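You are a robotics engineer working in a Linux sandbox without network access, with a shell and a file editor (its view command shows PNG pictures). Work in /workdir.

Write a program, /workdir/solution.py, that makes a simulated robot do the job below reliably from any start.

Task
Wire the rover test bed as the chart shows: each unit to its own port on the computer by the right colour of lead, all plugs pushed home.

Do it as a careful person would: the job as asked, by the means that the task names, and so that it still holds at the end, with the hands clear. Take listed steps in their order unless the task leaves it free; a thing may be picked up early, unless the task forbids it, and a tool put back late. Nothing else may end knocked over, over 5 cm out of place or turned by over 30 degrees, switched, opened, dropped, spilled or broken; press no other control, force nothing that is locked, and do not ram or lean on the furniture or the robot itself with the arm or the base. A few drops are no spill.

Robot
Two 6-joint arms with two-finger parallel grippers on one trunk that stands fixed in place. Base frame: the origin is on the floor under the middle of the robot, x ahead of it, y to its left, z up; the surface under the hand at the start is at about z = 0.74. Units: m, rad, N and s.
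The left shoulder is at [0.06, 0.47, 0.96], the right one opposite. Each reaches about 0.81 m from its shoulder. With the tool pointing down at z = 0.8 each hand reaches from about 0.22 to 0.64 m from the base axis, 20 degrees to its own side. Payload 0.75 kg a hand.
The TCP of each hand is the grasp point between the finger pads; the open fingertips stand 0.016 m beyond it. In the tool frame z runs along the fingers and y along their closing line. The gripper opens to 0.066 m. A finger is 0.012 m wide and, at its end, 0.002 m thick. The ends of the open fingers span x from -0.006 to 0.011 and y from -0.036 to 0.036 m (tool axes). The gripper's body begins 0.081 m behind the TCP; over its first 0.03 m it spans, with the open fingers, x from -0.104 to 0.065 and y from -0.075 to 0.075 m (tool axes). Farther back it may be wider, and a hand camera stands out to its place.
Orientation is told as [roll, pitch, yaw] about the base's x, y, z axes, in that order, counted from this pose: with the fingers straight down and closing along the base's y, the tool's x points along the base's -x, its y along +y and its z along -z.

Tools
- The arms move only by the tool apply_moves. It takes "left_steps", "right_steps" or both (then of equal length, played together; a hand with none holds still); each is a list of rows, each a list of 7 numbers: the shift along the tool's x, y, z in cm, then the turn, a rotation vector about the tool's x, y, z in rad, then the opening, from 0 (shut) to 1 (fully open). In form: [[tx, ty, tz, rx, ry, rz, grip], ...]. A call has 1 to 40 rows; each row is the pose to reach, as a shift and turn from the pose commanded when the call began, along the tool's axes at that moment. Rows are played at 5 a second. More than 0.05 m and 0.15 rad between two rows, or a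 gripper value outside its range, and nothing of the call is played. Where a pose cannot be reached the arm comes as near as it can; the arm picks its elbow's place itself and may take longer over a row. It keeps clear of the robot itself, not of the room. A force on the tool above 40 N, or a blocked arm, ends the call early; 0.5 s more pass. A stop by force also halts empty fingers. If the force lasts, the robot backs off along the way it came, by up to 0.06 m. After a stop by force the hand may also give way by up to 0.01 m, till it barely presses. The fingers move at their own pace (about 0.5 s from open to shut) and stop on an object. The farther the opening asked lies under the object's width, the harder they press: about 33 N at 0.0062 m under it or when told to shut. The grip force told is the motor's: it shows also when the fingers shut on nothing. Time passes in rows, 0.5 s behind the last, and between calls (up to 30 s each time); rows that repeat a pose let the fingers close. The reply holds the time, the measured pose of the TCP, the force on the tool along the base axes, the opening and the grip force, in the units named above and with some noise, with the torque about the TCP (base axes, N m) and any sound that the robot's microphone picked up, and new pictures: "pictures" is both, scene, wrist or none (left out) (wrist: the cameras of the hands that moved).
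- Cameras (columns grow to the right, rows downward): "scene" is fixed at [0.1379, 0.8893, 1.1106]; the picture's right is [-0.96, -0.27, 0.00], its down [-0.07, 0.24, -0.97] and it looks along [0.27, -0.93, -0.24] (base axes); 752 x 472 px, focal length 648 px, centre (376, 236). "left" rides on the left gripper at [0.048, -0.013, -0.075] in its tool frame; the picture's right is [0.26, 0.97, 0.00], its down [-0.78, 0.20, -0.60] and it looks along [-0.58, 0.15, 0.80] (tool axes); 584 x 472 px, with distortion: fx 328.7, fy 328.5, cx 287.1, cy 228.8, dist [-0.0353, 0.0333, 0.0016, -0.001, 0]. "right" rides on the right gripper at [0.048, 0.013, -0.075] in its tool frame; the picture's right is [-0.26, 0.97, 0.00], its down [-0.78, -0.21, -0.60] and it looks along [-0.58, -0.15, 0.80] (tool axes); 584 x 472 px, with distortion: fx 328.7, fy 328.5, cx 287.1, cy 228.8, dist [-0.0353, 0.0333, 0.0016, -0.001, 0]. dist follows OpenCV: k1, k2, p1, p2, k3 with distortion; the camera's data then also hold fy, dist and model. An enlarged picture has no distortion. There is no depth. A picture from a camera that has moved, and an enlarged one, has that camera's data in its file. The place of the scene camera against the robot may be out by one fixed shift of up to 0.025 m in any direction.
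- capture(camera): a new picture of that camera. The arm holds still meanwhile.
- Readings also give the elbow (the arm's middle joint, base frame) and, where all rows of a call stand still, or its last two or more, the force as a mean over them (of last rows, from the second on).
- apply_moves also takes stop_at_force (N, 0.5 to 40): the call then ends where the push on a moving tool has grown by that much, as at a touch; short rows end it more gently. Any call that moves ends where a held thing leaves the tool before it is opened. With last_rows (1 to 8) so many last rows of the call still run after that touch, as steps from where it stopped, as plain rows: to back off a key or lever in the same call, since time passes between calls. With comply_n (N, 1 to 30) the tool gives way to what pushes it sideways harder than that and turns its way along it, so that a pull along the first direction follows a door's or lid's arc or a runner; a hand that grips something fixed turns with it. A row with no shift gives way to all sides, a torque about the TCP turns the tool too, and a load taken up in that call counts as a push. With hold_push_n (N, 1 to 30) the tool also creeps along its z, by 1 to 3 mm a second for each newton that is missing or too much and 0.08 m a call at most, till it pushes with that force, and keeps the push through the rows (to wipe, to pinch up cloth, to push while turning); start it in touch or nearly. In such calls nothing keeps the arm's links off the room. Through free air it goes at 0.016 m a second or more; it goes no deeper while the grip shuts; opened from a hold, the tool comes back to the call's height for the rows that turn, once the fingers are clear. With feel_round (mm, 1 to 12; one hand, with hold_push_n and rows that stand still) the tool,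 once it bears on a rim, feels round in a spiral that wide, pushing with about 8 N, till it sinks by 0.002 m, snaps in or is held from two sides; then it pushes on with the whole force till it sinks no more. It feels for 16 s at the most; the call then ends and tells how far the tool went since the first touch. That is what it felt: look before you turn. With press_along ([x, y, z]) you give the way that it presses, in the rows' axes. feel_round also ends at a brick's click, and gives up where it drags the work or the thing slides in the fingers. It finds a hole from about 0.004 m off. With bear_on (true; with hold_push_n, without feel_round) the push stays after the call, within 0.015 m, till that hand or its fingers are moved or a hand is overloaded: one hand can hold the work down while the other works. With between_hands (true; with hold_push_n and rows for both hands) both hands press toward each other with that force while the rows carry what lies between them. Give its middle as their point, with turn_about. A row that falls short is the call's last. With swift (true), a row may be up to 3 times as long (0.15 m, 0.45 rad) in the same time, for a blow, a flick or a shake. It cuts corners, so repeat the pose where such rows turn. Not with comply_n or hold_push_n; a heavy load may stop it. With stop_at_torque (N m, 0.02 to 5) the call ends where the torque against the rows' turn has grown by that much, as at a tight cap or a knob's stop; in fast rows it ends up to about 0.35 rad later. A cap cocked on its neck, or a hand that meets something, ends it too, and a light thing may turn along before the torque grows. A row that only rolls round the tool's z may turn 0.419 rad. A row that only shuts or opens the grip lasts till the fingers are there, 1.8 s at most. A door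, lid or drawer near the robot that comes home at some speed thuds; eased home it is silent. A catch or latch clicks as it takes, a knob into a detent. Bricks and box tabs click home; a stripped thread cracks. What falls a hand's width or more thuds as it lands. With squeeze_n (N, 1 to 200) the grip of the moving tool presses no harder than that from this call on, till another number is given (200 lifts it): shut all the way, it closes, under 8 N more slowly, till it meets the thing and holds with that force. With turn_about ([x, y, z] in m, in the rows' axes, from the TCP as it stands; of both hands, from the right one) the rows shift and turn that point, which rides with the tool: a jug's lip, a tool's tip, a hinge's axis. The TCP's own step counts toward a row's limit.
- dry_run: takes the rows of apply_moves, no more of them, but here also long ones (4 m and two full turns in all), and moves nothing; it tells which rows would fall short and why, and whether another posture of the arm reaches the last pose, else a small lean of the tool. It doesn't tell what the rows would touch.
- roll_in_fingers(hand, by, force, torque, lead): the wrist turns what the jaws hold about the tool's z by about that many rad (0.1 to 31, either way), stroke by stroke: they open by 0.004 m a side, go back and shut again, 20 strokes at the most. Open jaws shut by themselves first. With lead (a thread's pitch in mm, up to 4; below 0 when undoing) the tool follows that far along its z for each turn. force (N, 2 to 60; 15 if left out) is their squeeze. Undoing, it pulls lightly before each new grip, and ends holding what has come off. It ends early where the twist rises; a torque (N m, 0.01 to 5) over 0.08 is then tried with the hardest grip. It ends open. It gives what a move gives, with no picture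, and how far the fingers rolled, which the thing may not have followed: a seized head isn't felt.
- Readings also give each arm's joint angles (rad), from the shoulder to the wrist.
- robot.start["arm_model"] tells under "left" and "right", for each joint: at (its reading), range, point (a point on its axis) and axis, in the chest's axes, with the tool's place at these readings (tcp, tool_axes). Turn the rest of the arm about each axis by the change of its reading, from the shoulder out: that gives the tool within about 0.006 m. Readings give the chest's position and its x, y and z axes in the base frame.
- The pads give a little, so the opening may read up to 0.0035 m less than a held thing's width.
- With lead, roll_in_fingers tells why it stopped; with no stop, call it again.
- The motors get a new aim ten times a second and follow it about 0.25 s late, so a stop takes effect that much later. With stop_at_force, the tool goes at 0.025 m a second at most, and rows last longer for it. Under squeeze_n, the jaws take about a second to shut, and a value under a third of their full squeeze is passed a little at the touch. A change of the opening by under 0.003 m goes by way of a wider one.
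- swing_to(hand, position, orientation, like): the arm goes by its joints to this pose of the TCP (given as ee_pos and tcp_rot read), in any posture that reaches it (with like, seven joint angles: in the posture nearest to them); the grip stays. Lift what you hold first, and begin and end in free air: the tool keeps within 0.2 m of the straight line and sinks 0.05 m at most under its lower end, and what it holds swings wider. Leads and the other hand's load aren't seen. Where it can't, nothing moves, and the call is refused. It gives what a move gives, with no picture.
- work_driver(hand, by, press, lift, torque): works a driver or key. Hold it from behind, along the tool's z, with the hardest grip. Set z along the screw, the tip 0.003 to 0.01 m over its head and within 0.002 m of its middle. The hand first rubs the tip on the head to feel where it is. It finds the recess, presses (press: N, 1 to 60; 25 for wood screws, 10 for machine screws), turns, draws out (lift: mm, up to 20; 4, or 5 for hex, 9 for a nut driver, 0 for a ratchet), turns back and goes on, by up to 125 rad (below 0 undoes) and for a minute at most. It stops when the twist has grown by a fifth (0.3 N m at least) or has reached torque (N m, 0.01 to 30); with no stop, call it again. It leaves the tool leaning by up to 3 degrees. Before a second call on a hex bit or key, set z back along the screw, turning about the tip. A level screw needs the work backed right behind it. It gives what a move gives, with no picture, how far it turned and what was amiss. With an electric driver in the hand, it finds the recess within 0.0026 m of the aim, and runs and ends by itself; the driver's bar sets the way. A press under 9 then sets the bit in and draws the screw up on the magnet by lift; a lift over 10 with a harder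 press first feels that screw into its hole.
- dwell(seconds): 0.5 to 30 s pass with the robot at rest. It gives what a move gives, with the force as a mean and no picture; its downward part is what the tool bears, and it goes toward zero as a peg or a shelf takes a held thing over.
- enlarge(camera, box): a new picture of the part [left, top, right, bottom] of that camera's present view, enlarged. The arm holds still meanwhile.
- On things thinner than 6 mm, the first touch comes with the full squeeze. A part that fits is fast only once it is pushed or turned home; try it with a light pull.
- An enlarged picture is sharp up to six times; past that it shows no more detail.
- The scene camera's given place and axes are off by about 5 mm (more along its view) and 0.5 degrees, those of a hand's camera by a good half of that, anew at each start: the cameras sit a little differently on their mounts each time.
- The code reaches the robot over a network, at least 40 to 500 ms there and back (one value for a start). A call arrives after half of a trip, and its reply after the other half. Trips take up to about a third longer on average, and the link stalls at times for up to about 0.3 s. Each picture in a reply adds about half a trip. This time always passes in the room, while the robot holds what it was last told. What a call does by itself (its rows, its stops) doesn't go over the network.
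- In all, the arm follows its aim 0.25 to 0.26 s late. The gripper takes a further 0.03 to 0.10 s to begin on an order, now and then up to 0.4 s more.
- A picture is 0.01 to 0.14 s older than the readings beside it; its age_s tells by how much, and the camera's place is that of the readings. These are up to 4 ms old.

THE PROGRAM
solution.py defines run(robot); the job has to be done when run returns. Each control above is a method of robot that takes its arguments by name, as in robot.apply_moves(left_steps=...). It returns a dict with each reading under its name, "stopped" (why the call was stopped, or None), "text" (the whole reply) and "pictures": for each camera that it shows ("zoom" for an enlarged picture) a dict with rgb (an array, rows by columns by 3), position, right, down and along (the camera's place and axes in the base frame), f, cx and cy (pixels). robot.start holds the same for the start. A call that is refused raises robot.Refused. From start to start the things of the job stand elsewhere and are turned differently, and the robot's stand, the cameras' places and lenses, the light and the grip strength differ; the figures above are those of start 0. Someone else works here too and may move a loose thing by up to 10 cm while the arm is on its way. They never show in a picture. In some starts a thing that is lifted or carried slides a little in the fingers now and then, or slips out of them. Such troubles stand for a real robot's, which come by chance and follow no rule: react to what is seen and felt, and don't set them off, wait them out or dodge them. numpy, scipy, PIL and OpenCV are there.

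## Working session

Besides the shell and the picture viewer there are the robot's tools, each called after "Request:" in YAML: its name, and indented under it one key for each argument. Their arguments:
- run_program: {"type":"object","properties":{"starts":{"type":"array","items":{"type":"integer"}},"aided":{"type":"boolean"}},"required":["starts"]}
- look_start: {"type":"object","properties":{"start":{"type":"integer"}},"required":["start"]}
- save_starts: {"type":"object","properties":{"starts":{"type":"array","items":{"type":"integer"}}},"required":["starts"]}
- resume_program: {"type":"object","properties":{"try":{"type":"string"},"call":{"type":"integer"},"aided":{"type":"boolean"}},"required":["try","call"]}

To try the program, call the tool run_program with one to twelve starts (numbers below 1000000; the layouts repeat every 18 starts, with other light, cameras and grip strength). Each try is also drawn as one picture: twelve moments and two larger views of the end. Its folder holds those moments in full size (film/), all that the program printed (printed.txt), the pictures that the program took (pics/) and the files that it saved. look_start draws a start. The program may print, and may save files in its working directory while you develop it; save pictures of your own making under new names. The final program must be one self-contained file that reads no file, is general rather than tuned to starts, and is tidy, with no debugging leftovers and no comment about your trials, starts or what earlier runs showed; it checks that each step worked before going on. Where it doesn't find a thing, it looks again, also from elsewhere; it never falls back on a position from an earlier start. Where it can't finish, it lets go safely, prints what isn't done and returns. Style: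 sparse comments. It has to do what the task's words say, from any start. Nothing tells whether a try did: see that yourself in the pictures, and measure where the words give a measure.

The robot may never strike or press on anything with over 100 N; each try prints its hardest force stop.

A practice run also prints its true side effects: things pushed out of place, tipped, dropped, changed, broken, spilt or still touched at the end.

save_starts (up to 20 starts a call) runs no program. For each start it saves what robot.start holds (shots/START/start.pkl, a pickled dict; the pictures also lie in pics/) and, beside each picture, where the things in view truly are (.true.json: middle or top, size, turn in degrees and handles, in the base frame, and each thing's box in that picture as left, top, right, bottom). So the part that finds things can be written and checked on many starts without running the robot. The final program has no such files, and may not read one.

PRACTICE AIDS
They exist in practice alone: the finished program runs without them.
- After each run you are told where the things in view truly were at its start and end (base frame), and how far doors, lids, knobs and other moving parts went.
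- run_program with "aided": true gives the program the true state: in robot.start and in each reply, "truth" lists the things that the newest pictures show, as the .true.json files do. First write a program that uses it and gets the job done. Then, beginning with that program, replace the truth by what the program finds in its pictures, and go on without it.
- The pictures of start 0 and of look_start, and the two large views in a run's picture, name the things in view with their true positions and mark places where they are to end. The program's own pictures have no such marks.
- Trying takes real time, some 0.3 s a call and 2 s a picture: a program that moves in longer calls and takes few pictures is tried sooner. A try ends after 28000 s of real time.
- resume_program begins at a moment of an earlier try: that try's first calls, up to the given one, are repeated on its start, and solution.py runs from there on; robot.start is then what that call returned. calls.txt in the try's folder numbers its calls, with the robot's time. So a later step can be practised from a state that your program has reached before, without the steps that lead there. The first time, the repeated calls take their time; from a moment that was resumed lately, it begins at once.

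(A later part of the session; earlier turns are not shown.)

```bash
cd /workdir; ls; ls dev runs; wc -l dev/c_*.py; cat dev/b.sh; cat dev/c_job.py
```

```text
dev
pics
runs
shots
solution.py
start0
view
dev:
L.py
an1.py
an10.py
an11.py
an12.py
an13.py
an14.py
an15.py
an16.py
an2.py
an3.py
an4.py
an5.py
an6.py
an7.py
an8.py
an9.py
b.sh
ba0.pkl
ba1.pkl
base.py
beds.pkl
c_arm.py
c_bed.py
c_dbg.py
c_geo.py
c_hand.py
c_job.py
c_loc.py
c_plug.py
c_view.py
kin.py
lay.pkl
lib0.py
lst.py
m.py
mont.py
p.py
plugs.pkl
t1.py
t2.py
x1.py
x2.py
x3.py

runs:
002_start12
003_start0
004_start0
005_start1
006_start1
007_start1
008_start1
009_start1
009_start2
010_start0
010_start1
011_start1
011_start3
012_start0
012_start1
013_start0
013_start1
013_start3
014_start0
014_start1
015_start0
015_start2
  256 dev/c_arm.py
   82 dev/c_bed.py
   29 dev/c_dbg.py
   69 dev/c_geo.py
   46 dev/c_hand.py
  423 dev/c_job.py
   67 dev/c_loc.py
  104 dev/c_plug.py
  180 dev/c_view.py
 1256 total
cd /workdir/dev; cat c_geo.py c_view.py c_dbg.py c_bed.py c_hand.py c_arm.py c_loc.py c_plug.py "$@" > ../solution.py
Move = namedtuple("Move", "cost arm lean plug socket spot")
LEANS = np.arange(12, 46, 3) * DEG
RELAY_LEANS = np.arange(-18, 46, 6) * DEG
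CARRY_Z = 66.0


def seat(socket, x=0.0):
    return pose((x, socket.y, SOCKET_Z))


def upright(plug):
    """The plug's pose without its roll."""
    left = unit(np.cross(EZ, plug[:3, 0]))
    return pose(plug[:3, 3], np.c_[plug[:3, 0], left, np.cross(plug[:3, 0], left)])


def gripping(plug, lean, place=(-15, 0, 1)):
    return upright(plug) @ hand_pose(place, 0, lean)


def backed_off(tool, distance=55):
    return tool @ pose(-distance * EZ)


def lifted(plug):
    return pose((CARRY_Z - plug[2, 3]) * EZ) @ plug @ pose(-15 * EX)


class Wiring:
    def __init__(self, robot):
        self.arms = [Arm(robot, "left"), Arm(robot, "right")]
        self.loose = {colour: [] for colour in CHART}
        self.cables = {colour: np.zeros((0, 3)) for colour in CHART}
        self.plugged = {}
        self.failures = dict.fromkeys(SOCKETS, 0)

    # Looking

    def stand(self, arm, place=(240, 310, 1090), yaw=-50, lean=-10):
        """Takes an empty hand to a pose of the base frame, given as for the left side."""
        target = inverse(arm.bed) @ hand_pose(np.multiply(place, (1, arm.sign, 1)), yaw * arm.sign * DEG, lean * DEG)
        if np.abs(target - arm.tool).max() > 15 or arm.opening < FULL_OPENING:
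            arm.opening = FULL_OPENING
            arm.travel(target, pace=40)

    def prepare(self):
        for arm in sorted(self.arms, key=lambda arm: -arm.sign * arm.tool[1, 3]):
            self.stand(arm, (310, 360, 1020), 0, 0)
        middle = 0
        for arm in self.arms:
            for spot in (((380, 480, 870), 20, 0), ((300, 420, 930), 0, -25), ((300, 200, 930), -20, -25),
                         ((340, 520, 870), 40, -15)):
                self.stand(arm, *spot)
                if calibrate_camera(arm):
                    break
            for x, y, z in ((370, 100, 900), (360, 30, 920), (370, 200, 900), (320, 100, 980), (320, 250, 980)):
                self.stand(arm, (x, max(0, y + arm.sign * middle), z), -10, 10)
                if first_sight(arm):
                    break
            else:
                raise Trouble("the test bed was not found")
            middle = arm.bed[1, 3]
            self.note_obstacles(arm)
            for y, yaw, lean in ((100, -10, 40), (240, 10, 15)):
                target = hand_pose((-70, y * arm.sign, 75), yaw * arm.sign * DEG, lean * DEG)
                if arm.strain(target) < np.inf:
                    arm.travel(target)
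                    self.look(arm)
            self.stand(arm)

    def note_obstacles(self, *arms):
        plugs = [tuple(apply(seat(socket), [(-55, -9, -9), (0, 9, 7)])) for socket in self.plugged]
        for arm in arms:
            arm.obstacles = [PLATE] + CASES + FITTINGS + SURROUNDINGS + plugs

    def seated(self):
        return [(socket.colour, seat(socket)) for socket in self.plugged]

    def look(self, arm):
        view = arm.look()
        sight_bed(arm, view, self.seated())
        for colour, plug in self.seated():
            hide_plug(view, view.free, inverse(arm.camera) @ plug, colour, 3)
        return view

    def note_plugs(self, sights):
        """Brings the loose plugs and their cables up to date with some pictures and their cameras."""
        def shown(points):
            pixels = [(view, view.project(apply(inverse(camera), points))) for view, camera in sights]
            return np.array([view.inside(at) & (sample(view.free, at) > 0.5) for view, at in pixels])

        for colour, sockets in CHART.items():
            found = [(score - np.linalg.norm((camera - plug)[:3, 3]) / 1500, plug)
                     for view, camera in sights for score, plug, _ in find_plugs(view, camera, colour)]
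            unseen = [plug for plug in self.loose[colour]
                      if not shown(apply(plug, corners((-45, -14, 0), (5, 14, 7)))).all(1).any()]
            plugs = []
            for plug in [plug for _, plug in sorted(found, key=lambda item: -item[0])] + unseen:
                if all(apart(plug, other) > 22 for other in plugs):
                    plugs.append(plug)
            self.loose[colour] = plugs[:sum(socket not in self.plugged for socket in sockets)]
            cable = [self.cables[colour][~shown(self.cables[colour]).any(0)]]
            self.cables[colour] = np.vstack(cable + [cable_points(view, camera, colour) for view, camera in sights])
            if len(plugs) != len(self.loose[colour]): trace("EXTRA", colour, [(s, offset(p) / U) for s, p in found]) #D

    def missing(self, colour):
        return sum(socket not in self.plugged for socket in CHART[colour]) - len(self.loose[colour])

    def survey(self):
        for arm in self.arms:
            self.stand(arm)
        self.note_plugs([(self.look(arm), arm.camera) for arm in self.arms])
        trace("survey", self.arms[0].reply["time"], *[f"{c[0]}({p[0,3]:.0f},{p[1,3]:.0f},{heading(p)/DEG:.0f})" for c in CHART for p in self.loose[c]], [c for c in CHART if self.missing(c)])

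    def search(self):
        """Looks from other places till no plug is missing."""
        spots = (((330, 380, 1020), 10, 0), ((330, 110, 1000), -25, 0), ((260, 150, 1020), -20, -22),
                 ((280, 430, 1020), 15, -22), ((420, 470, 1000), 25, 0), ((380, 230, 920), 0, 0))
        for spot, arm in itertools.product(spots, self.arms):
            if any(self.missing(colour) for colour in CHART):
                trace("search", arm.side, spot)
                self.stand(arm, *spot)
                self.note_plugs([(self.look(arm), arm.camera)])
                self.stand(arm)

    def sight_held(self, arm, colour):
        """Measures how the plug sits in the fingers and where the bed is; gives the bed's fit."""
        if arm.width < 10:
            raise Trouble("the plug has slipped out")
        view = arm.look(apply(arm.tool @ arm.held, (0, 0, 2)), 1.7)
        image, everywhere = view.cutout(colour), np.ones_like(view.grey)
        ahead = unit(arm.held[:3, 0] * (1, 0, 1))
        expected = inverse(arm.mount) @ pose(arm.held[:3, 3] * (1, 0, 1), np.c_[ahead, EY, np.cross(ahead, EY)])
        for span, pitches in ((3, (0,)), (8, range(-30, 31, 6))):
            fit = fit_plug(view, image, everywhere, expected, weights(3, 0.5, 3, 0.01, 0.15, 0.01), span,
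                           [pitch * DEG * EY for pitch in pitches])
            if fit.share > 0.75:
                break
        trace("  held", fit.count, fit.share, apply(inverse(arm.mount @ fit.pose), PINCH), rotvec(inverse(expected) @ fit.pose) / DEG, view=view, fits=[fit], data=dict(colour=colour, expected=expected))
        if fit.share < 0.55:
            raise Trouble("the plug does not sit well in the fingers")
        arm.held = arm.mount @ fit.pose
        return sight_bed(arm, view, self.seated() + [(colour, arm.tool @ arm.held)])

    # Planning

    def pick_cost(self, arm, plug, lean):
        tool = gripping(plug, lean)
        cost = arm.strain(tool)
        if cost == np.inf or np.inf in (arm.strain(backed_off(tool)), arm.strain(gripping(lifted(plug), lean))):
            return np.inf
        points = apply(tool, hand_points(PICK_OPENING))
        for other in itertools.chain(*self.loose.values()):
            if 10 < apart(plug, other) < 130:
                cost += max(0, 4 - box_distance(apply(inverse(other), points), (-36, -8.5, -7), (8, 8.5, 7)).min())
        return 0.6 * cost

    def socket_costs(self, arm, socket):
        costs = [max(arm.strain(gripping(seat(socket, x), lean)) for x in (-45, 0)) for lean in LEANS]
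        reached = [arm.joints_for(gripping(seat(socket, 14), lean), np.zeros(6)) is not None for lean in LEANS]
        return np.where(reached, costs + ((LEANS - 32 * DEG) / 0.3) ** 2, np.inf)

    def direct_move(self, plug, socket, socket_costs):
        best = Move(np.inf, None, None, plug, socket, None)
        options = [(cost, arm, lean) for arm in self.arms for lean, cost in zip(LEANS, socket_costs[arm])]
        for cost, arm, lean in sorted(options, key=lambda option: option[0]):
            if cost < best.cost - 0.1:
                cost += self.pick_cost(arm, plug, lean)
                best = Move(cost, arm, lean, plug, socket, None) if cost < best.cost else best
        return best

    def other_end(self, plug, socket):
        ends = [seat(other) for other in CHART[socket.colour] if other in self.plugged]
        ends += [other for other in self.loose[socket.colour] if apart(plug, other) > 20]
        return ends[0] if ends else None

    def crowding(self, plug, colour):
        """A cost for other leads that lie close to a plug."""
        cables = np.vstack([self.cables[other] for other in CHART if other != colour])
        gap = box_distance(apply(inverse(plug), cables), (-30, -8, -20), (0, 8, 20)).min(initial=99)
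        return np.clip(25 - gap, 0, 25) / 10

    def relay_move(self, plug, socket, socket_costs):
        """Lays the plug down where it can be taken better."""
        picks = [(self.pick_cost(arm, plug, lean) + abs(lean - 0.3), arm, lean)
                 for arm in self.arms for lean in RELAY_LEANS]
        picks = sorted((pick for pick in picks if pick[0] < np.inf), key=lambda pick: pick[0])
        other, spots = self.other_end(plug, socket), []
        for x, y, yaw in itertools.product((-70, -100, -130, -165), range(-330, 331, 30), (-35, 0, 35)):
            spot = lying((x, y, 7), yaw * DEG)
            cost = (apart(spot, plug) + apart(spot, seat(socket))) / 200 + self.crowding(spot, socket.colour)
            if other is not None:
                cost += max(0, apart(spot, other) - 290) / 15 + max(0, 80 - apart(spot, other)) / 10
            spots.append((cost + abs(yaw) / 100, spot))
        best = Move(np.inf, None, None, plug, socket, None)
        for cost, spot in sorted(spots, key=lambda item: item[0])[:150]:
            if not picks or cost + picks[0][0] > best.cost - 0.5:
                break
            onward = None
            for pick, arm, lean in picks:
                total = cost + pick + (onward or 0)
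                total += self.pick_cost(arm, spot, lean) if total < best.cost else 0
                if total < best.cost and onward is None:
                    middle = abs(apply(arm.bed, spot[:3, 3])[1])
                    onward = min(self.direct_move(spot, socket, socket_costs).cost, 15 + middle / 20)
                    total += onward
                if total < best.cost:
                    best = Move(total, arm, lean, plug, socket, spot)
        return best

    def pairings(self, colour):
        """Which loose plug goes to which socket, so that the lead does not cross itself."""
        plugs, sockets = self.loose[colour], [socket for socket in CHART[colour] if socket not in self.plugged]
        if len(plugs) == 2:
            left = np.cross(EZ, plugs[0][:3, 0] + plugs[1][:3, 0] + 0.7 * EX)
            return zip(sorted(plugs, key=lambda plug: -plug[:3, 3] @ left), sockets)
        return [(plug, min(sockets, key=lambda socket: apart(plug, seat(socket)))) for plug in plugs]

    def order_cost(self, plug, socket):
        other = self.other_end(plug, socket)
        cost = self.crowding(plug, socket.colour) + 3 * self.failures[socket]
        if other is None:
            return cost + 20
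        if len(self.loose[socket.colour]) == 2:
            side = 1 if socket == CHART[socket.colour][0] else -1
            cost += 2 + np.clip(100 - side * (socket.y - other[1, 3]), 0, 200) / 15
            cost += max(0, apart(seat(socket), other) - 250) / 100
        left, right = CHART[socket.colour]
        depth = 130 if left.y - right.y > 200 else 200
        others = [apply(plug, MIDDLE) for colour in CHART if colour != socket.colour for plug in self.loose[colour]]
        return cost + sum(right.y - 30 < y < left.y + 30 and x > -depth for x, y, _ in others)

    def plan(self, plug, socket):
        costs = {arm: self.socket_costs(arm, socket) for arm in self.arms}
        move = self.direct_move(plug, socket, costs)
        if move.cost > min(cost.min() for cost in costs.values()) + 8:
            relay = self.relay_move(plug, socket, costs)
            move = relay if relay.cost < move.cost else move
        trace("plan", socket.colour, socket.label, socket.y, move.arm and move.arm.side, move.cost, move.lean and move.lean / DEG, offset(plug) / U, None if move.spot is None else offset(move.spot) / U)
        return move

    def choose(self):
        pairs = [pair for colour in CHART for pair in self.pairings(colour)]
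        for pair in sorted(pairs, key=lambda pair: self.order_cost(*pair)):
            move = self.plan(*pair)
            if move.arm:
                return move
        return None

    # Handling

    def approach(self, move):
        """Brings the hand over the plug; gives the move anew for where the plug lies now."""
        arm, colour = move.arm, move.socket.colour
        for _ in range(3):
            arm.travel(backed_off(gripping(move.plug, move.lean)))
            view = self.look(arm)
            found = [plug for _, plug, _ in find_plugs(view, arm.camera, colour) if apart(plug, move.plug) < 60]
            if not found:
                raise Trouble(f"the {colour} plug is not where it was seen")
            plug = min(found, key=lambda plug: apart(plug, move.plug))
            trace("  hover", offset(inverse(move.plug) @ plug) / U)
            if apart(plug, move.plug) < 15 and abs(wrap(heading(plug) - heading(move.plug))) < 0.25:
                return move._replace(plug=plug)
            self.loose[colour] = [plug if other is move.plug else other for other in self.loose[colour]]
            move = self.plan(plug, move.socket)
            if move.arm is not arm:
                break
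        raise Trouble(f"the {colour} plug has moved")

    def pick(self, move):
        arm, colour, plug = move.arm, move.socket.colour, move.plug
        arm.opening = 44
        arm.go(backed_off(gripping(plug, move.lean), 28), pace=12)
        view = arm.look(apply(plug, MIDDLE), 2.2)
        image, stiffness = view.cutout(colour), weights(10, 10, 4, 0.15, 0.15, 0.2)
        fits = [fit_plug(view, image, view.free, inverse(arm.camera) @ turned(plug, roll * DEG * EX), stiffness, 5)
                for roll in (0, -25, 25, 90)]
        fit = max(fits, key=lambda fit: fit.share + 0.04 * (fit is fits[0]))
        trace("  near", [round(f.share, 2) for f in fits], fit.count, offset(inverse(plug) @ arm.camera @ fit.pose) / U, offset(arm.camera @ fit.pose) / U, view=view, fits=[fit], data=dict(colour=colour, camera=arm.camera, plug=plug))
        if fit.share < 0.45:
            raise Trouble(f"the {colour} plug is not seen well")
        plug = arm.camera @ fit.pose
        place = ((-15, -19, -11)[self.failures[move.socket] % 3], 0, 1 + (self.crowding(plug, colour) > 1.2) * 1.5)
        target = gripping(plug, move.lean, place)
        arm.set_opening(PICK_OPENING)
        arm.go(backed_off(target, 16), target, pace=6)
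        miss = arm.settle(target, PINCH, (1.5, 1.5, 1), 3)
        arm.set_opening(0)
        trace("  grip", miss, arm.width, arm.force)
        if not 11.5 < arm.width < 18:
            raise Trouble(f"the fingers did not close on the {colour} plug alone")
        arm.held = inverse(arm.tool) @ upright(plug)
        arm.go(pose(8 * EZ) @ arm.tool, lifted(upright(plug)) @ inverse(arm.held), pace=15)

    def let_go(self, arm):
        arm.held = None
        arm.follow([arm.q], touching=True)
        arm.set_opening(max(arm.opening, PICK_OPENING))
        if arm.tool[2, 3] < 100:
            ways = backed_off(arm.tool), pose((-20, 0, 45)) @ arm.tool, pose(30 * EZ) @ arm.tool
            arm.go(next((T for T in ways if arm.strain(T) < np.inf), ways[-1]), pace=12, touching=True)

    def lay(self, arm, spot):
        if arm.tool[2, 3] > 40:
            arm.travel(pose((CARRY_Z - 7) * EZ) @ spot @ inverse(arm.held), pace=20)
        arm.go(pose(12 * EZ) @ spot @ inverse(arm.held), pace=15)
        arm.go(pose(1.5 * EZ) @ spot @ inverse(arm.held), pace=5, touching=True)
        self.let_go(arm)

    def push(self, arm, socket, aside):
        """Pushes the plug on in steps till it snaps home or goes no farther."""
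        touch = -TIPS[socket.colour][0]
        arm.heard = ""
        for x in np.arange(touch + 4, 17, 3.5):
            target = pose(aside) @ seat(socket, x) @ inverse(arm.held)
            if arm.joints_for(target, arm.q) is None:
                break
            arm.go(target, pace=2.5, touching=True)
            depth = (arm.tool @ arm.held)[0, 3]
            trace("  push", x, offset(inverse(seat(socket)) @ arm.tool @ arm.held) / U, arm.force, arm.heard)
            LOG.append((arm.side, arm.q, arm.aim_q, arm.friction.copy(), arm.force, arm.reply[arm.side + "_wrist_torque"], arm.chain.forward(arm.q)[1])) #D
            if "snap" in arm.heard:
                return True
            if np.linalg.norm(arm.force) > 31 or (depth < touch + 3 and x > depth + 7):
                break
        return False

    def plug_in(self, arm, socket):
        colour, length = socket.colour, TIPS[socket.colour][0]

        def before(gap, aside=(0, 0, 0)):
            return pose(aside) @ seat(socket, -length - gap) @ inverse(arm.held)

        arm.travel(before(38, (CARRY_Z - SOCKET_Z) * EZ), pace=20)
        for aside in np.array([(0, 0, 0), (0, 0, 0), (0, 0, 1.2), (0, 0, -1.2), (0, 1.2, 0), (0, -1.2, 0)]):
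            arm.go(before(22))
            fit = self.sight_held(arm, colour)
            if apply(inverse(arm.held), PINCH)[0] > -8 or arm.joints_for(before(-length - 10), arm.q) is None:
                raise Trouble(f"the {colour} plug has slid in the fingers")
            if not fit or socket_share(fit, socket) < 0.6:
                trace("  SOCKET POOR", fit and socket_share(fit, socket))
            arm.go(before(8, aside), pace=5)
            self.sight_held(arm, colour)
            miss = arm.settle(before(2.5, aside), apply(arm.held, length * EX), (1.5, 0.55, 0.55), 6)
            trace("  settled", miss, arm.q)
            if self.push(arm, socket, aside):
                break
            trace("  NOSNAP")
            arm.go(pose(-5 * EX) @ arm.tool, pace=3, touching=True)
            arm.go(before(5), pace=3, touching=True)
        else:
            raise Trouble(f"the {colour} plug did not go into {socket.label}")
        self.plugged[socket] = arm, backed_off(arm.tool)
        self.let_go(arm)
        self.note_obstacles(*self.arms)

    def inspect(self, socket):
        """How far the plug stands out of its socket; None where it is not in it."""
        arm, viewpoint = self.plugged[socket]
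        arm.opening = FULL_OPENING
        arm.travel(viewpoint)
        view = arm.look(apply(seat(socket), (-8, 0, 0)), 1.8)
        sight_bed(arm, view, self.seated())
        fit = fit_plug(view, view.cutout(socket.colour), view.free, inverse(arm.camera) @ seat(socket),
                       weights(5, 0.05, 0.01, 0.02, 0.02, 0.02), 5)
        trace("  inspect", socket.label, fit.count, fit.share, offset(inverse(seat(socket)) @ arm.camera @ fit.pose) / U, view=view, fits=[fit], data=dict(colour=socket.colour, camera=arm.camera, plug=seat(socket)))
        return -(arm.camera @ fit.pose)[0, 3] if fit.share > 0.5 else None

    def carry_out(self, move):
        arm = move.arm
        try:
            move = self.approach(move)
            self.pick(move)
            self.loose[move.socket.colour] = [plug for plug in self.loose[move.socket.colour] if apart(plug, move.plug) > 25]
            if move.spot is None:
                self.plug_in(arm, move.socket)
                self.inspect(move.socket)
            else:
                self.lay(arm, move.spot)
                self.loose[move.socket.colour].append(move.spot)
        except Trouble as trouble:
            print(f"Trying again: {trouble}.")
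            trace("TROUBLE", trouble)
            self.failures[move.socket] += 1
            self.recover(arm)

    def recover(self, arm):
        if arm.held is not None and arm.width > 10:
            plug = arm.tool @ arm.held
            spots = [lying((min(plug[0, 3] - 14, x), plug[1, 3] + y * arm.sign, 7), heading(plug))
                     for y in (0, 40, 80, -40) for x in (-95, -70, -120)]
            spots = [spot for spot in spots if arm.strain(pose(3 * EZ) @ spot @ inverse(arm.held)) < np.inf]
            if spots:
                return self.lay(arm, spots[0])
        self.let_go(arm)

    def wire(self):
        self.prepare()
        for _ in range(24):
            if len(self.plugged) == len(SOCKETS):
                break
            self.survey()
            if _ == 0: self.search()
            move = self.choose()
            if move is None or self.missing(move.socket.colour):
                self.search()
                move = self.choose()
            if move is None:
                break
            self.carry_out(move)
        for arm in self.arms:
            self.stand(arm)


def run(robot):
    import time; t0 = time.time() #D
    job = Wiring(robot)
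    try:
        job.wire()
    finally:
        pickle.dump(LOG, open("log.pkl", "wb")) #D
        print(len(job.plugged), "plugged", round(time.time() - t0), "s real", round(time.process_time()), "cpu") #D
```

```bash
cd /workdir; cat dev/c_geo.py dev/c_view.py dev/c_dbg.py dev/c_bed.py dev/c_hand.py
```

```text
import itertools
from collections import namedtuple

import cv2
import numpy as np
from scipy.spatial.transform import Rotation

# Lengths are in mm, angles in rad, poses are 4x4 matrices.
DEG = np.pi / 180
EX, EY, EZ = np.eye(3)


def pose(shift=(0, 0, 0), turn=(0, 0, 0)):
    T = np.eye(4)
    turn = np.asarray(turn, float)
    T[:3, :3] = turn if turn.ndim == 2 else cv2.Rodrigues(turn)[0]
    T[:3, 3] = shift
    return T


def inverse(T):
    return pose(-T[:3, :3].T @ T[:3, 3], T[:3, :3].T)


def apply(T, points):
    return np.asarray(points, float) @ T[:3, :3].T + T[:3, 3]


def rotvec(T):
    return Rotation.from_matrix(T[:3, :3]).as_rotvec()


def offset(T):
    return np.r_[T[:3, 3], rotvec(T)]


def moved(T, by):
    return T @ pose(by[:3], by[3:6])


def unit(v):
    return v / np.maximum(np.linalg.norm(v, axis=-1, keepdims=True), 1e-9)


def wrap(angle):
    return (angle + np.pi) % (2 * np.pi) - np.pi


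def heading(T):
    return np.arctan2(T[1, 0], T[0, 0])


def between(A, B, t):
    return moved(A, t * offset(inverse(A) @ B))


def weights(*sigmas):
    return np.diag(1 / np.array(sigmas, float) ** 2)


def corners(low, high):
    return np.array(list(itertools.product(*zip(low, high))), float)


def box_distance(points, low, high):
    outside = np.maximum(np.subtract(low, points), np.subtract(points, high))
    return np.linalg.norm(outside.clip(0), axis=-1) + outside.max(-1).clip(None, 0)


def excess(tone, colour):
    r, g, b = np.moveaxis(tone, -1, 0)
    if colour == "red":
        return (r - np.maximum(1.5 * g - 0.5 * b, b)).clip(0) / 0.7
    if colour == "yellow":
        return (np.minimum(r, g) - b - 0.5 * np.abs(r - g)).clip(0) / 0.5
    if colour == "green":
        return (g - np.maximum(r, 0.3 * r + 0.7 * b)).clip(0) / 0.45
    return (b - np.maximum(r, 0.3 * r + 0.7 * g)).clip(0) / 0.55


class View:
    """A picture without distortion."""

    def __init__(self, picture):
        self.f = float(picture["f"])
        self.centre = np.array([picture["cx"], picture["cy"]], float)
        rgb = np.ascontiguousarray(picture["rgb"])
        self.size = np.array(rgb.shape[1::-1])
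        if picture.get("dist") is not None:
            ideal = np.array([[self.f, 0, self.centre[0]], [0, self.f, self.centre[1]], [0, 0, 1]])
            real = ideal.copy()
            real[1, 1] = picture.get("fy", self.f)
            maps = cv2.initUndistortRectifyMap(real, np.array(picture["dist"], float), None, ideal,
                                               tuple(self.size.tolist()), cv2.CV_32FC1)
            rgb = cv2.remap(rgb, *maps, cv2.INTER_CUBIC, borderMode=cv2.BORDER_REPLICATE)
        self.rgb = cv2.GaussianBlur(rgb.astype(np.float32), (0, 0), 0.6)
        self.grey = np.log(self.rgb.mean(2) + 15)
        dots = self.rgb[::4, ::4].reshape(-1, 3) + 1
        plain = dots.min(1) * (dots.min(1) > 0.68 * dots.max(1))
        self.white = np.median(dots[plain >= np.quantile(plain, 0.75)], 0)
        self.tone = self.rgb / self.white
        self.free = np.ones_like(self.grey)

    def tint(self, colour):
        """How much of a lead's colour each pixel holds: about 1 on the lead, 0 on grey."""
        return excess(self.tone, colour) / (self.tone.max(2) + 0.06)

    def cutout(self, colour):
        """From -1 on a lead to 0 beside it, in step with the light, so that blur leaves its edges in place."""
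        amount = excess(self.tone.clip(0) ** 2.2, colour)
        nearby = cv2.blur(cv2.dilate(amount, np.ones((21, 21))), (9, 9))
        return -amount / (nearby + 0.02)

    def project(self, points):
        return points[..., :2] / np.maximum(points[..., 2:], 5.0) * self.f + self.centre

    def rays(self, pixels):
        flat = (np.asarray(pixels, float) - self.centre) / self.f
        return np.concatenate([flat, np.ones_like(flat[..., :1])], -1)

    def inside(self, pixels, margin=3):
        return ((pixels >= margin) & (pixels <= self.size - 1 - margin)).all(-1)


def sample(image, pixels):
    flat = np.clip(pixels, -9999, 9999).reshape(-1, 2).astype(np.float32)
    grid = np.pad(flat, ((0, 1024 - len(flat) % 1024), (0, 0))).reshape(-1, 1024, 2)
    values = cv2.remap(image, grid, None, cv2.INTER_LINEAR, borderMode=cv2.BORDER_REPLICATE)
    return values.reshape((-1,) + image.shape[2:])[:len(flat)].reshape(pixels.shape[:-1] + image.shape[2:])


# An outline has one row per edge point: place, direction of the edge, direction to its brighter side, kind.
STEP, LINE, EITHER = 0, 1, 2


def segment(a, b, bright, kind=STEP, spacing=1.5):
    a, b = np.array(a, float), np.array(b, float)
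    n = max(2, int(np.linalg.norm(b - a) / spacing))
    places = a + (np.arange(n)[:, None] + 0.5) / n * (b - a)
    return np.c_[places, np.tile(np.r_[unit(b - a), bright, kind], (n, 1))]


def in_picture(view, T, outline):
    points = apply(T, outline[:, :3])
    plane = np.cross(points, outline[:, 3:6] @ T[:3, :3].T)
    side = np.sign((plane * (outline[:, 6:9] @ T[:3, :3].T)).sum(1, keepdims=True))
    return points, view.project(points), unit(plane[:, :2] * side)


def find_edges(image, pixels, normals, kinds, reach, least):
    """Distance along each normal to the best edge within reach, and that edge's weight."""
    span = int(np.ceil(np.max(reach))) + 3
    steps = np.arange(-span, span + 1)
    across = normals[:, ::-1] * [1, -1]
    grid = pixels[:, None] + steps[:, None] * normals[:, None]
    profile = np.mean([sample(image, grid + k * across[:, None]) for k in (-2, -1, 0, 1, 2)], 0)
    slope = (profile[:, 3:-1] - profile[:, 1:-3]) * 0.6 + (profile[:, 4:] - profile[:, :-4]) * 0.3
    dip = (profile[:, 4:] + profile[:, :-4]) / 2 - profile[:, 2:-2]
    kinds = kinds[:, None]
    answer = np.where(kinds == STEP, slope, np.where(kinds == LINE, dip, np.abs(slope)))
    steps, mid = steps[3:-3], answer[:, 1:-1]
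    peak = (mid >= answer[:, 2:]) & (mid > answer[:, :-2]) & (mid > least)
    near = np.exp(-(steps / np.reshape(reach, (-1, 1))) ** 2)
    best = np.argmax(peak * mid * near, 1)
    row = np.arange(len(best))
    a, b, c = (answer[row, best + k] for k in range(3))
    distance = steps[best] + np.clip(0.5 * (a - c) / np.minimum(a - 2 * b + c, -1e-9), -1, 1)
    return distance, peak[row, best] * np.clip(b / (3 * least), 0, 1)


def edge_jacobian(view, T, outline, points, normals):
    slope = np.c_[normals, -(normals * points[:, :2]).sum(1) / points[:, 2]] * view.f / points[:, 2:]
    slope = slope @ T[:3, :3]
    return np.c_[slope, np.cross(outline[:, :3], slope)]


def box_outline(eye, low, high, radius, spacing, kind=STEP):
    """The straight parts of a rounded box's silhouette, brighter side outward."""
    middle, half = np.add(low, high) / 2, np.subtract(high, low) / 2 - radius
    rows = [np.zeros((0, 10))]
    for k, a, b, way in itertools.product(range(3), (1, -1), (1, -1), (1, -1)):
        along, u, v = np.roll(np.eye(3), -k, 0) * [[1], [a], [b]]
        core = middle + (u + v) * half
        to_eye = np.array([u, v]) @ (eye - core)
        angle = np.arctan2(to_eye[1], to_eye[0]) + way * np.arccos(radius / max(radius, np.linalg.norm(to_eye)))
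        if min(np.cos(angle), np.sin(angle)) >= 0:
            out = u * np.cos(angle) + v * np.sin(angle)
            rim = core + out * radius
            rows.append(segment(rim - along * half, rim + along * half, out, kind, spacing))
    return np.vstack(rows)


def through_box(starts, end, low, high):
    """Which of the straight ways from starts to end pass through the box."""
    way = end - starts
    way = np.where(np.abs(way) < 1e-9, 1e-9, way)
    a, b = (np.array(low) - starts) / way, (np.array(high) - starts) / way
    return np.minimum(a, b).max(-1).clip(0) < np.maximum(a, b).min(-1).clip(None, 1)


class Fit:
    """A model's pose in the camera frame, found by drawing its outline onto the edges of a picture."""

    def __init__(self, view, image, free, outline_from, start, prior, stiffness, reaches, least):
        T = start
        for reach in reaches:
            outline = outline_from(inverse(T)[:3, 3])
            points, pixels, normals = in_picture(view, T, outline)
            shown = view.inside(pixels) & (points[:, 2] > 30) & (sample(free, pixels) > 0.5)
            self.pose, self.outline, self.matched = T, outline[shown], np.zeros(shown.sum(), bool)
            if shown.sum() < 8:
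                break
            points, pixels, normals = points[shown], pixels[shown], normals[shown]
            distance, strength = find_edges(image, pixels, normals, self.outline[:, 9], reach, least)
            J = edge_jacobian(view, T, self.outline, points, normals)
            noise = 0.6 + 0.12 * view.f / points[:, 2]
            pull, step = stiffness @ offset(inverse(T) @ prior), np.zeros(6)
            for scale in (1, 0.6, 0.4, 0.3, 0.25, 0.25):
                w = strength / (1 + ((distance - J @ step) / (scale * reach)) ** 2) / noise ** 2
                self.information = J.T @ (w[:, None] * J)
                step = np.linalg.solve(self.information + stiffness, J.T @ (w * distance) + pull)
            self.matched = (strength > 0) & (np.abs(distance - J @ step) < 0.6 + noise)
            self.pose = T = moved(T, step)
        self.count = int(self.matched.sum())
        self.share = self.count / max(1, len(self.matched))


def best_shift(view, image, free, outline, starts, span, blur):
    """The pose, among starts shifted across the view by up to span, whose outline lies best on edges."""
    slope = np.dstack(np.gradient(cv2.GaussianBlur(image, (0, 0), blur))[::-1]) * free[..., None]
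    slope /= np.linalg.norm(slope, axis=2, keepdims=True) + 0.06 / blur
    slope[[0, -1]] = slope[:, [0, -1]] = 0
    best = -np.inf, starts[0]
    for T in starts:
        points, pixels, normals = in_picture(view, T, outline)
        use = np.flatnonzero(view.inside(pixels, -20) & (points[:, 2] > 30) & (outline[:, 9] != LINE))
        if len(use) < 8:
            continue
        use = use[::1 + len(use) // 250]
        step = blur * np.median(points[use, 2]) / view.f
        n = int(np.ceil(span / step))
        shifts = np.mgrid[-n:n + 1, -n:n + 1, :1].reshape(3, -1).T * step
        answer = (sample(slope, view.project(points[use] + shifts[:, None])) * normals[use]).sum(2)
        score = np.where(outline[use, 9] == EITHER, np.abs(answer), answer).mean(1)
        if score.max() > best[0]:
            best = score.max(), pose(shifts[score.argmax()]) @ T
    return best[1]


import pickle, os
np.set_printoptions(precision=1, suppress=True, linewidth=200)
COUNT = [0]
U = np.array([1, 1, 1, DEG, DEG, DEG])
LOG = []
def fmt(a):
    return f"{a:.2f}" if isinstance(a, (float, np.floating)) else str(a)
def trace(*a, view=None, fits=(), data=None):
    tag = ""
    if view is not None:
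        COUNT[0] += 1
        tag = f"#{COUNT[0]}"
        os.makedirs("dbg", exist_ok=True)
        im = (255 * (view.rgb[..., ::-1].clip(0) / 255) ** .7).astype("u1").copy()
        im[view.free < .5] //= 2
        for f in fits:
            for x, m in zip(np.clip(view.project(apply(f.pose, f.outline[:, :3])), -999, 9999), f.matched):
                cv2.circle(im, tuple((x * 8).astype(int).tolist()), 8, (255, 255, 0) if m else (255, 0, 255), -1, 16, 3)
        cv2.imwrite(f"dbg/{COUNT[0]:03d}.jpg", im[::-1, ::-1], [1, 88])
        if data is not None:
            pickle.dump(dict(data, poses=[f.pose for f in fits], raw=view.raw, free=np.packbits(view.free > .5)), open(f"dbg/{COUNT[0]:03d}.pkl", "wb"))
    print(tag, *[fmt(x) for x in a], file=open('log.txt', 'a'))
_init = View.__init__
def _new(self, picture):
    _init(self, picture)
    self.raw = dict(picture, rgb=cv2.imencode(".png", np.ascontiguousarray(picture["rgb"]))[1])
View.__init__ = _new


# Bed frame: origin on the table under the middle of the computer's face, x into the face, y to the left, z up.
Unit = namedtuple("Unit", "y half depth top dark")
Socket = namedtuple("Socket", "colour unit label y shape")
UNITS = {"battery": Unit(295, 44, 90, 74, True), "camera": Unit(180, 44, 90, 74, False),
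         "computer": Unit(0, 100, 110, 76, True), "motor": Unit(-180, 44, 90, 74, False),
         "radio": Unit(-295, 44, 90, 74, False)}
SOCKETS = [Socket("red", "battery", "BATTERY", 295, "round"), Socket("red", "computer", "POWER", 23, "round"),
           Socket("blue", "camera", "CAMERA", 180, "square"), Socket("blue", "computer", "CAMERA", 69, "square"),
           Socket("yellow", "computer", "DRIVE", -69, "round"), Socket("yellow", "motor", "MOTOR", -180, "round"),
           Socket("green", "computer", "RADIO", -23, "flat"), Socket("green", "radio", "RADIO", -295, "flat")]
CHART = {left.colour: (left, right) for left, right in zip(SOCKETS[::2], SOCKETS[1::2])}
TABLE, SOCKET_Z = 740.0, 40.0
PLATE = (0, -364, 0), (125, 364, 10)
CASES = [((0, box.y - box.half, 0), (box.depth, box.y + box.half, box.top)) for box in UNITS.values()]
FITTINGS = [((28, -62, 70), (112, 62, 88)),  # heat sink
            ((47, 172, 70), (63, 188, 130)), ((28, 143, 126), (80, 217, 166)),  # camera mast and head
            ((30, -205, 70), (80, -155, 138)),  # motor
            ((63, -324, 70), (77, -310, 195))]  # aerial
SURROUNDINGS = [((175, -260, 0), (400, 260, 280)), ((-900, -900, -50), (900, 900, 0))]  # chart and table


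def rectangle(middle, half_y, half_z, corner, bright, kind, spacing):
    rows = []
    for across, along, a, b in ((EY, EZ, half_y, half_z - corner), (EZ, EY, half_z, half_y - corner)):
        for side in (1, -1):
            edge = middle + across * side * a
            rows.append(segment(edge - along * b, edge + along * b, across * side * bright, kind, spacing))
    return np.vstack(rows)


def socket_outline(socket, spacing):
    middle = np.array([0, socket.y, SOCKET_Z])
    bezel = rectangle(middle, 13.85, 10.85, 1.8, -1, STEP if UNITS[socket.unit].dark else LINE, spacing)
    if socket.shape != "round":
        half = (6.5, 4.5) if socket.shape == "square" else (6.6, 2.8)
        return np.vstack([bezel, rectangle(middle - 0.3 * EX, *half, 0.5, 1, STEP, spacing)])
    angle = np.linspace(0, 2 * np.pi, int(24 / spacing), endpoint=False)
    out = np.c_[0 * angle, np.cos(angle), np.sin(angle)]
    return np.vstack([bezel, np.c_[middle - 0.3 * EX + 3.2 * out, np.cross(out, EX), out, 0 * angle + STEP]])


def bed_outline(eye, spacing):
    rows = [socket_outline(socket, spacing) for socket in SOCKETS]
    for box in UNITS.values():
        low, high = (0, box.y - box.half, 8), (box.depth, box.y + box.half, box.top)
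        rim = box_outline(eye, low, high, 3.2, 3 * spacing, STEP if box.dark else EITHER)
        foot = segment((0, low[1] + 4, 9.2), (0, high[1] - 4, 9.2), -EZ, STEP, 3 * spacing)
        rows += [rim[rim[:, 2] > 13], foot]
    outline = np.vstack(rows)
    boxes = FITTINGS + [(np.add(low, 2), np.subtract(high, 2)) for low, high in CASES]
    hidden = np.any([through_box(outline[:, :3], eye, *box) for box in boxes], 0)
    return outline[~hidden]


def guess_bed(view, camera):
    """Rough poses of the bed in the base frame, from its pattern of dark, light and yellow units."""
    dark = np.clip((0.72 - view.tone.max(2)) / 0.25, 0, 1)
    yellow = np.clip(1.5 * view.tint("yellow"), 0, 1)
    looks = np.dstack([2 * dark - 1, 0.3 - 1.3 * np.maximum(dark, yellow), 3 * yellow - 1]) * view.free[..., None]
    looks = cv2.GaussianBlur(looks, (0, 0), 3)
    looks[[0, -1]] = looks[:, [0, -1]] = 0
    spots = [(-20, y, 0, 1) for y in range(-360, 361, 30)]
    for name, box in UNITS.items():
        kind = 0 if box.dark else 2 if name == "radio" else 1
        for y in np.linspace(box.y - box.half + 8, box.y + box.half - 8, box.half // 11):
            spots += [(0, y, 18, kind), (0, y, 68, kind), (35, y, box.top, kind), (box.depth - 8, y, box.top, kind)]
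    spots = np.array(spots, float)
    places = np.mgrid[400:700:10, -300:301:10, :1].reshape(3, -1).T + TABLE * EZ
    found = []
    for yaw in np.arange(-30, 31, 3) * DEG:
        points = apply(pose(turn=yaw * EZ), spots[:, :3]) + places[:, None]
        values = sample(looks, view.project(apply(inverse(camera), points)))
        score = values[:, np.arange(len(spots)), spots[:, 3].astype(int)].sum(1)
        found.append((score.max(), pose(places[score.argmax()], yaw * EZ)))
    return [bed for _, bed in sorted(found, key=lambda item: -item[0])[:3]]


def socket_share(fit, socket):
    own = np.abs(fit.outline[:, :3] - (0, socket.y, SOCKET_Z)).max(1) < 15
    return fit.matched[own].sum() / max(30, own.sum())


# Tool frame: the corners of a finger, with y counted from its inner face.
TIP_REAR, TIP_FRONT, TIP_OUTER = np.array([(8, -0.13, 15.5), (-1.67, -0.25, 15.18), (8, 1.68, 15.5)])
FRONT_SLOPE, REAR_SLOPE = np.array([(-0.359, 0.101, -1), (0.203, 0.437, -1)])
FINGER = np.array([TIP_REAR, TIP_FRONT, TIP_OUTER, TIP_FRONT + 66 * FRONT_SLOPE, TIP_OUTER + 42 * REAR_SLOPE,
                   (16.5, 4, -26.5)])
KNUCKLE = np.array([(x, y, z) for x, z in ((18, -24), (25, -36), (25, -56), (-22, -56)) for y in (7, 45)], float)
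HOUSING = np.vstack([np.mgrid[-104:65:12j, -75:75:11j, -111:-81:2j].reshape(3, -1).T,
                     np.mgrid[-104:45:7j, -50:50:5j, -200:-140:3j].reshape(3, -1).T,
                     np.mgrid[40:62:2j, -35:35:6j, -70:-69].reshape(3, -1).T])
PINCH = np.array([3.2, 0, 14.0])
FULL_OPENING, PICK_OPENING = 66.0, 29.0
DOWN = np.diag([-1.0, 1, -1])


def on_finger(points, side, width):
    return np.asarray(points) * (1, side, 1) + side * width / 2 * EY


def hand_points(width):
    finger = np.vstack([np.linspace(FINGER[:3], FINGER[[5, 3, 4]], 8).reshape(-1, 3), KNUCKLE])
    return np.vstack([on_finger(finger, 1, width), on_finger(finger, -1, width), HOUSING])


def hand_pose(pinch, yaw, lean):
    """The tool's pose with the fingertips at a point, turned by yaw and pointing forward by lean."""
    return pose(pinch, yaw * EZ) @ pose(turn=-lean * EY) @ pose(turn=DOWN) @ pose(-PINCH)


def finger_outline(width):
    edges = ((TIP_REAR, TIP_FRONT, (0, -1, 0.3)), (TIP_FRONT, TIP_FRONT + 40 * FRONT_SLOPE, (-0.3, -1, 0)),
             (TIP_OUTER, TIP_OUTER + 25 * REAR_SLOPE, EX))
    rows = []
    for side, (a, b, bright) in itertools.product((1, -1), edges):
        ends = on_finger([a + 0.08 * (b - a), b + 0.08 * (a - b)], side, width)
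        rows.append(segment(*ends, on_finger(bright, side, 0), STEP, np.linalg.norm(b - a) / 24))
    return np.vstack(rows)


def cover(view, mask, points, margin):
    """Clears the mask on the hull of the points (camera frame) and about margin mm around it."""
    if points[:, 2].min() > 5:
        hull = cv2.convexHull(np.clip(view.project(points), -9999, 9999).astype(np.int32))
        cv2.fillConvexPoly(mask, hull, 0)
        cv2.polylines(mask, [hull], True, 0, max(1, int(2 * margin * view.f / points[:, 2].max())))
```

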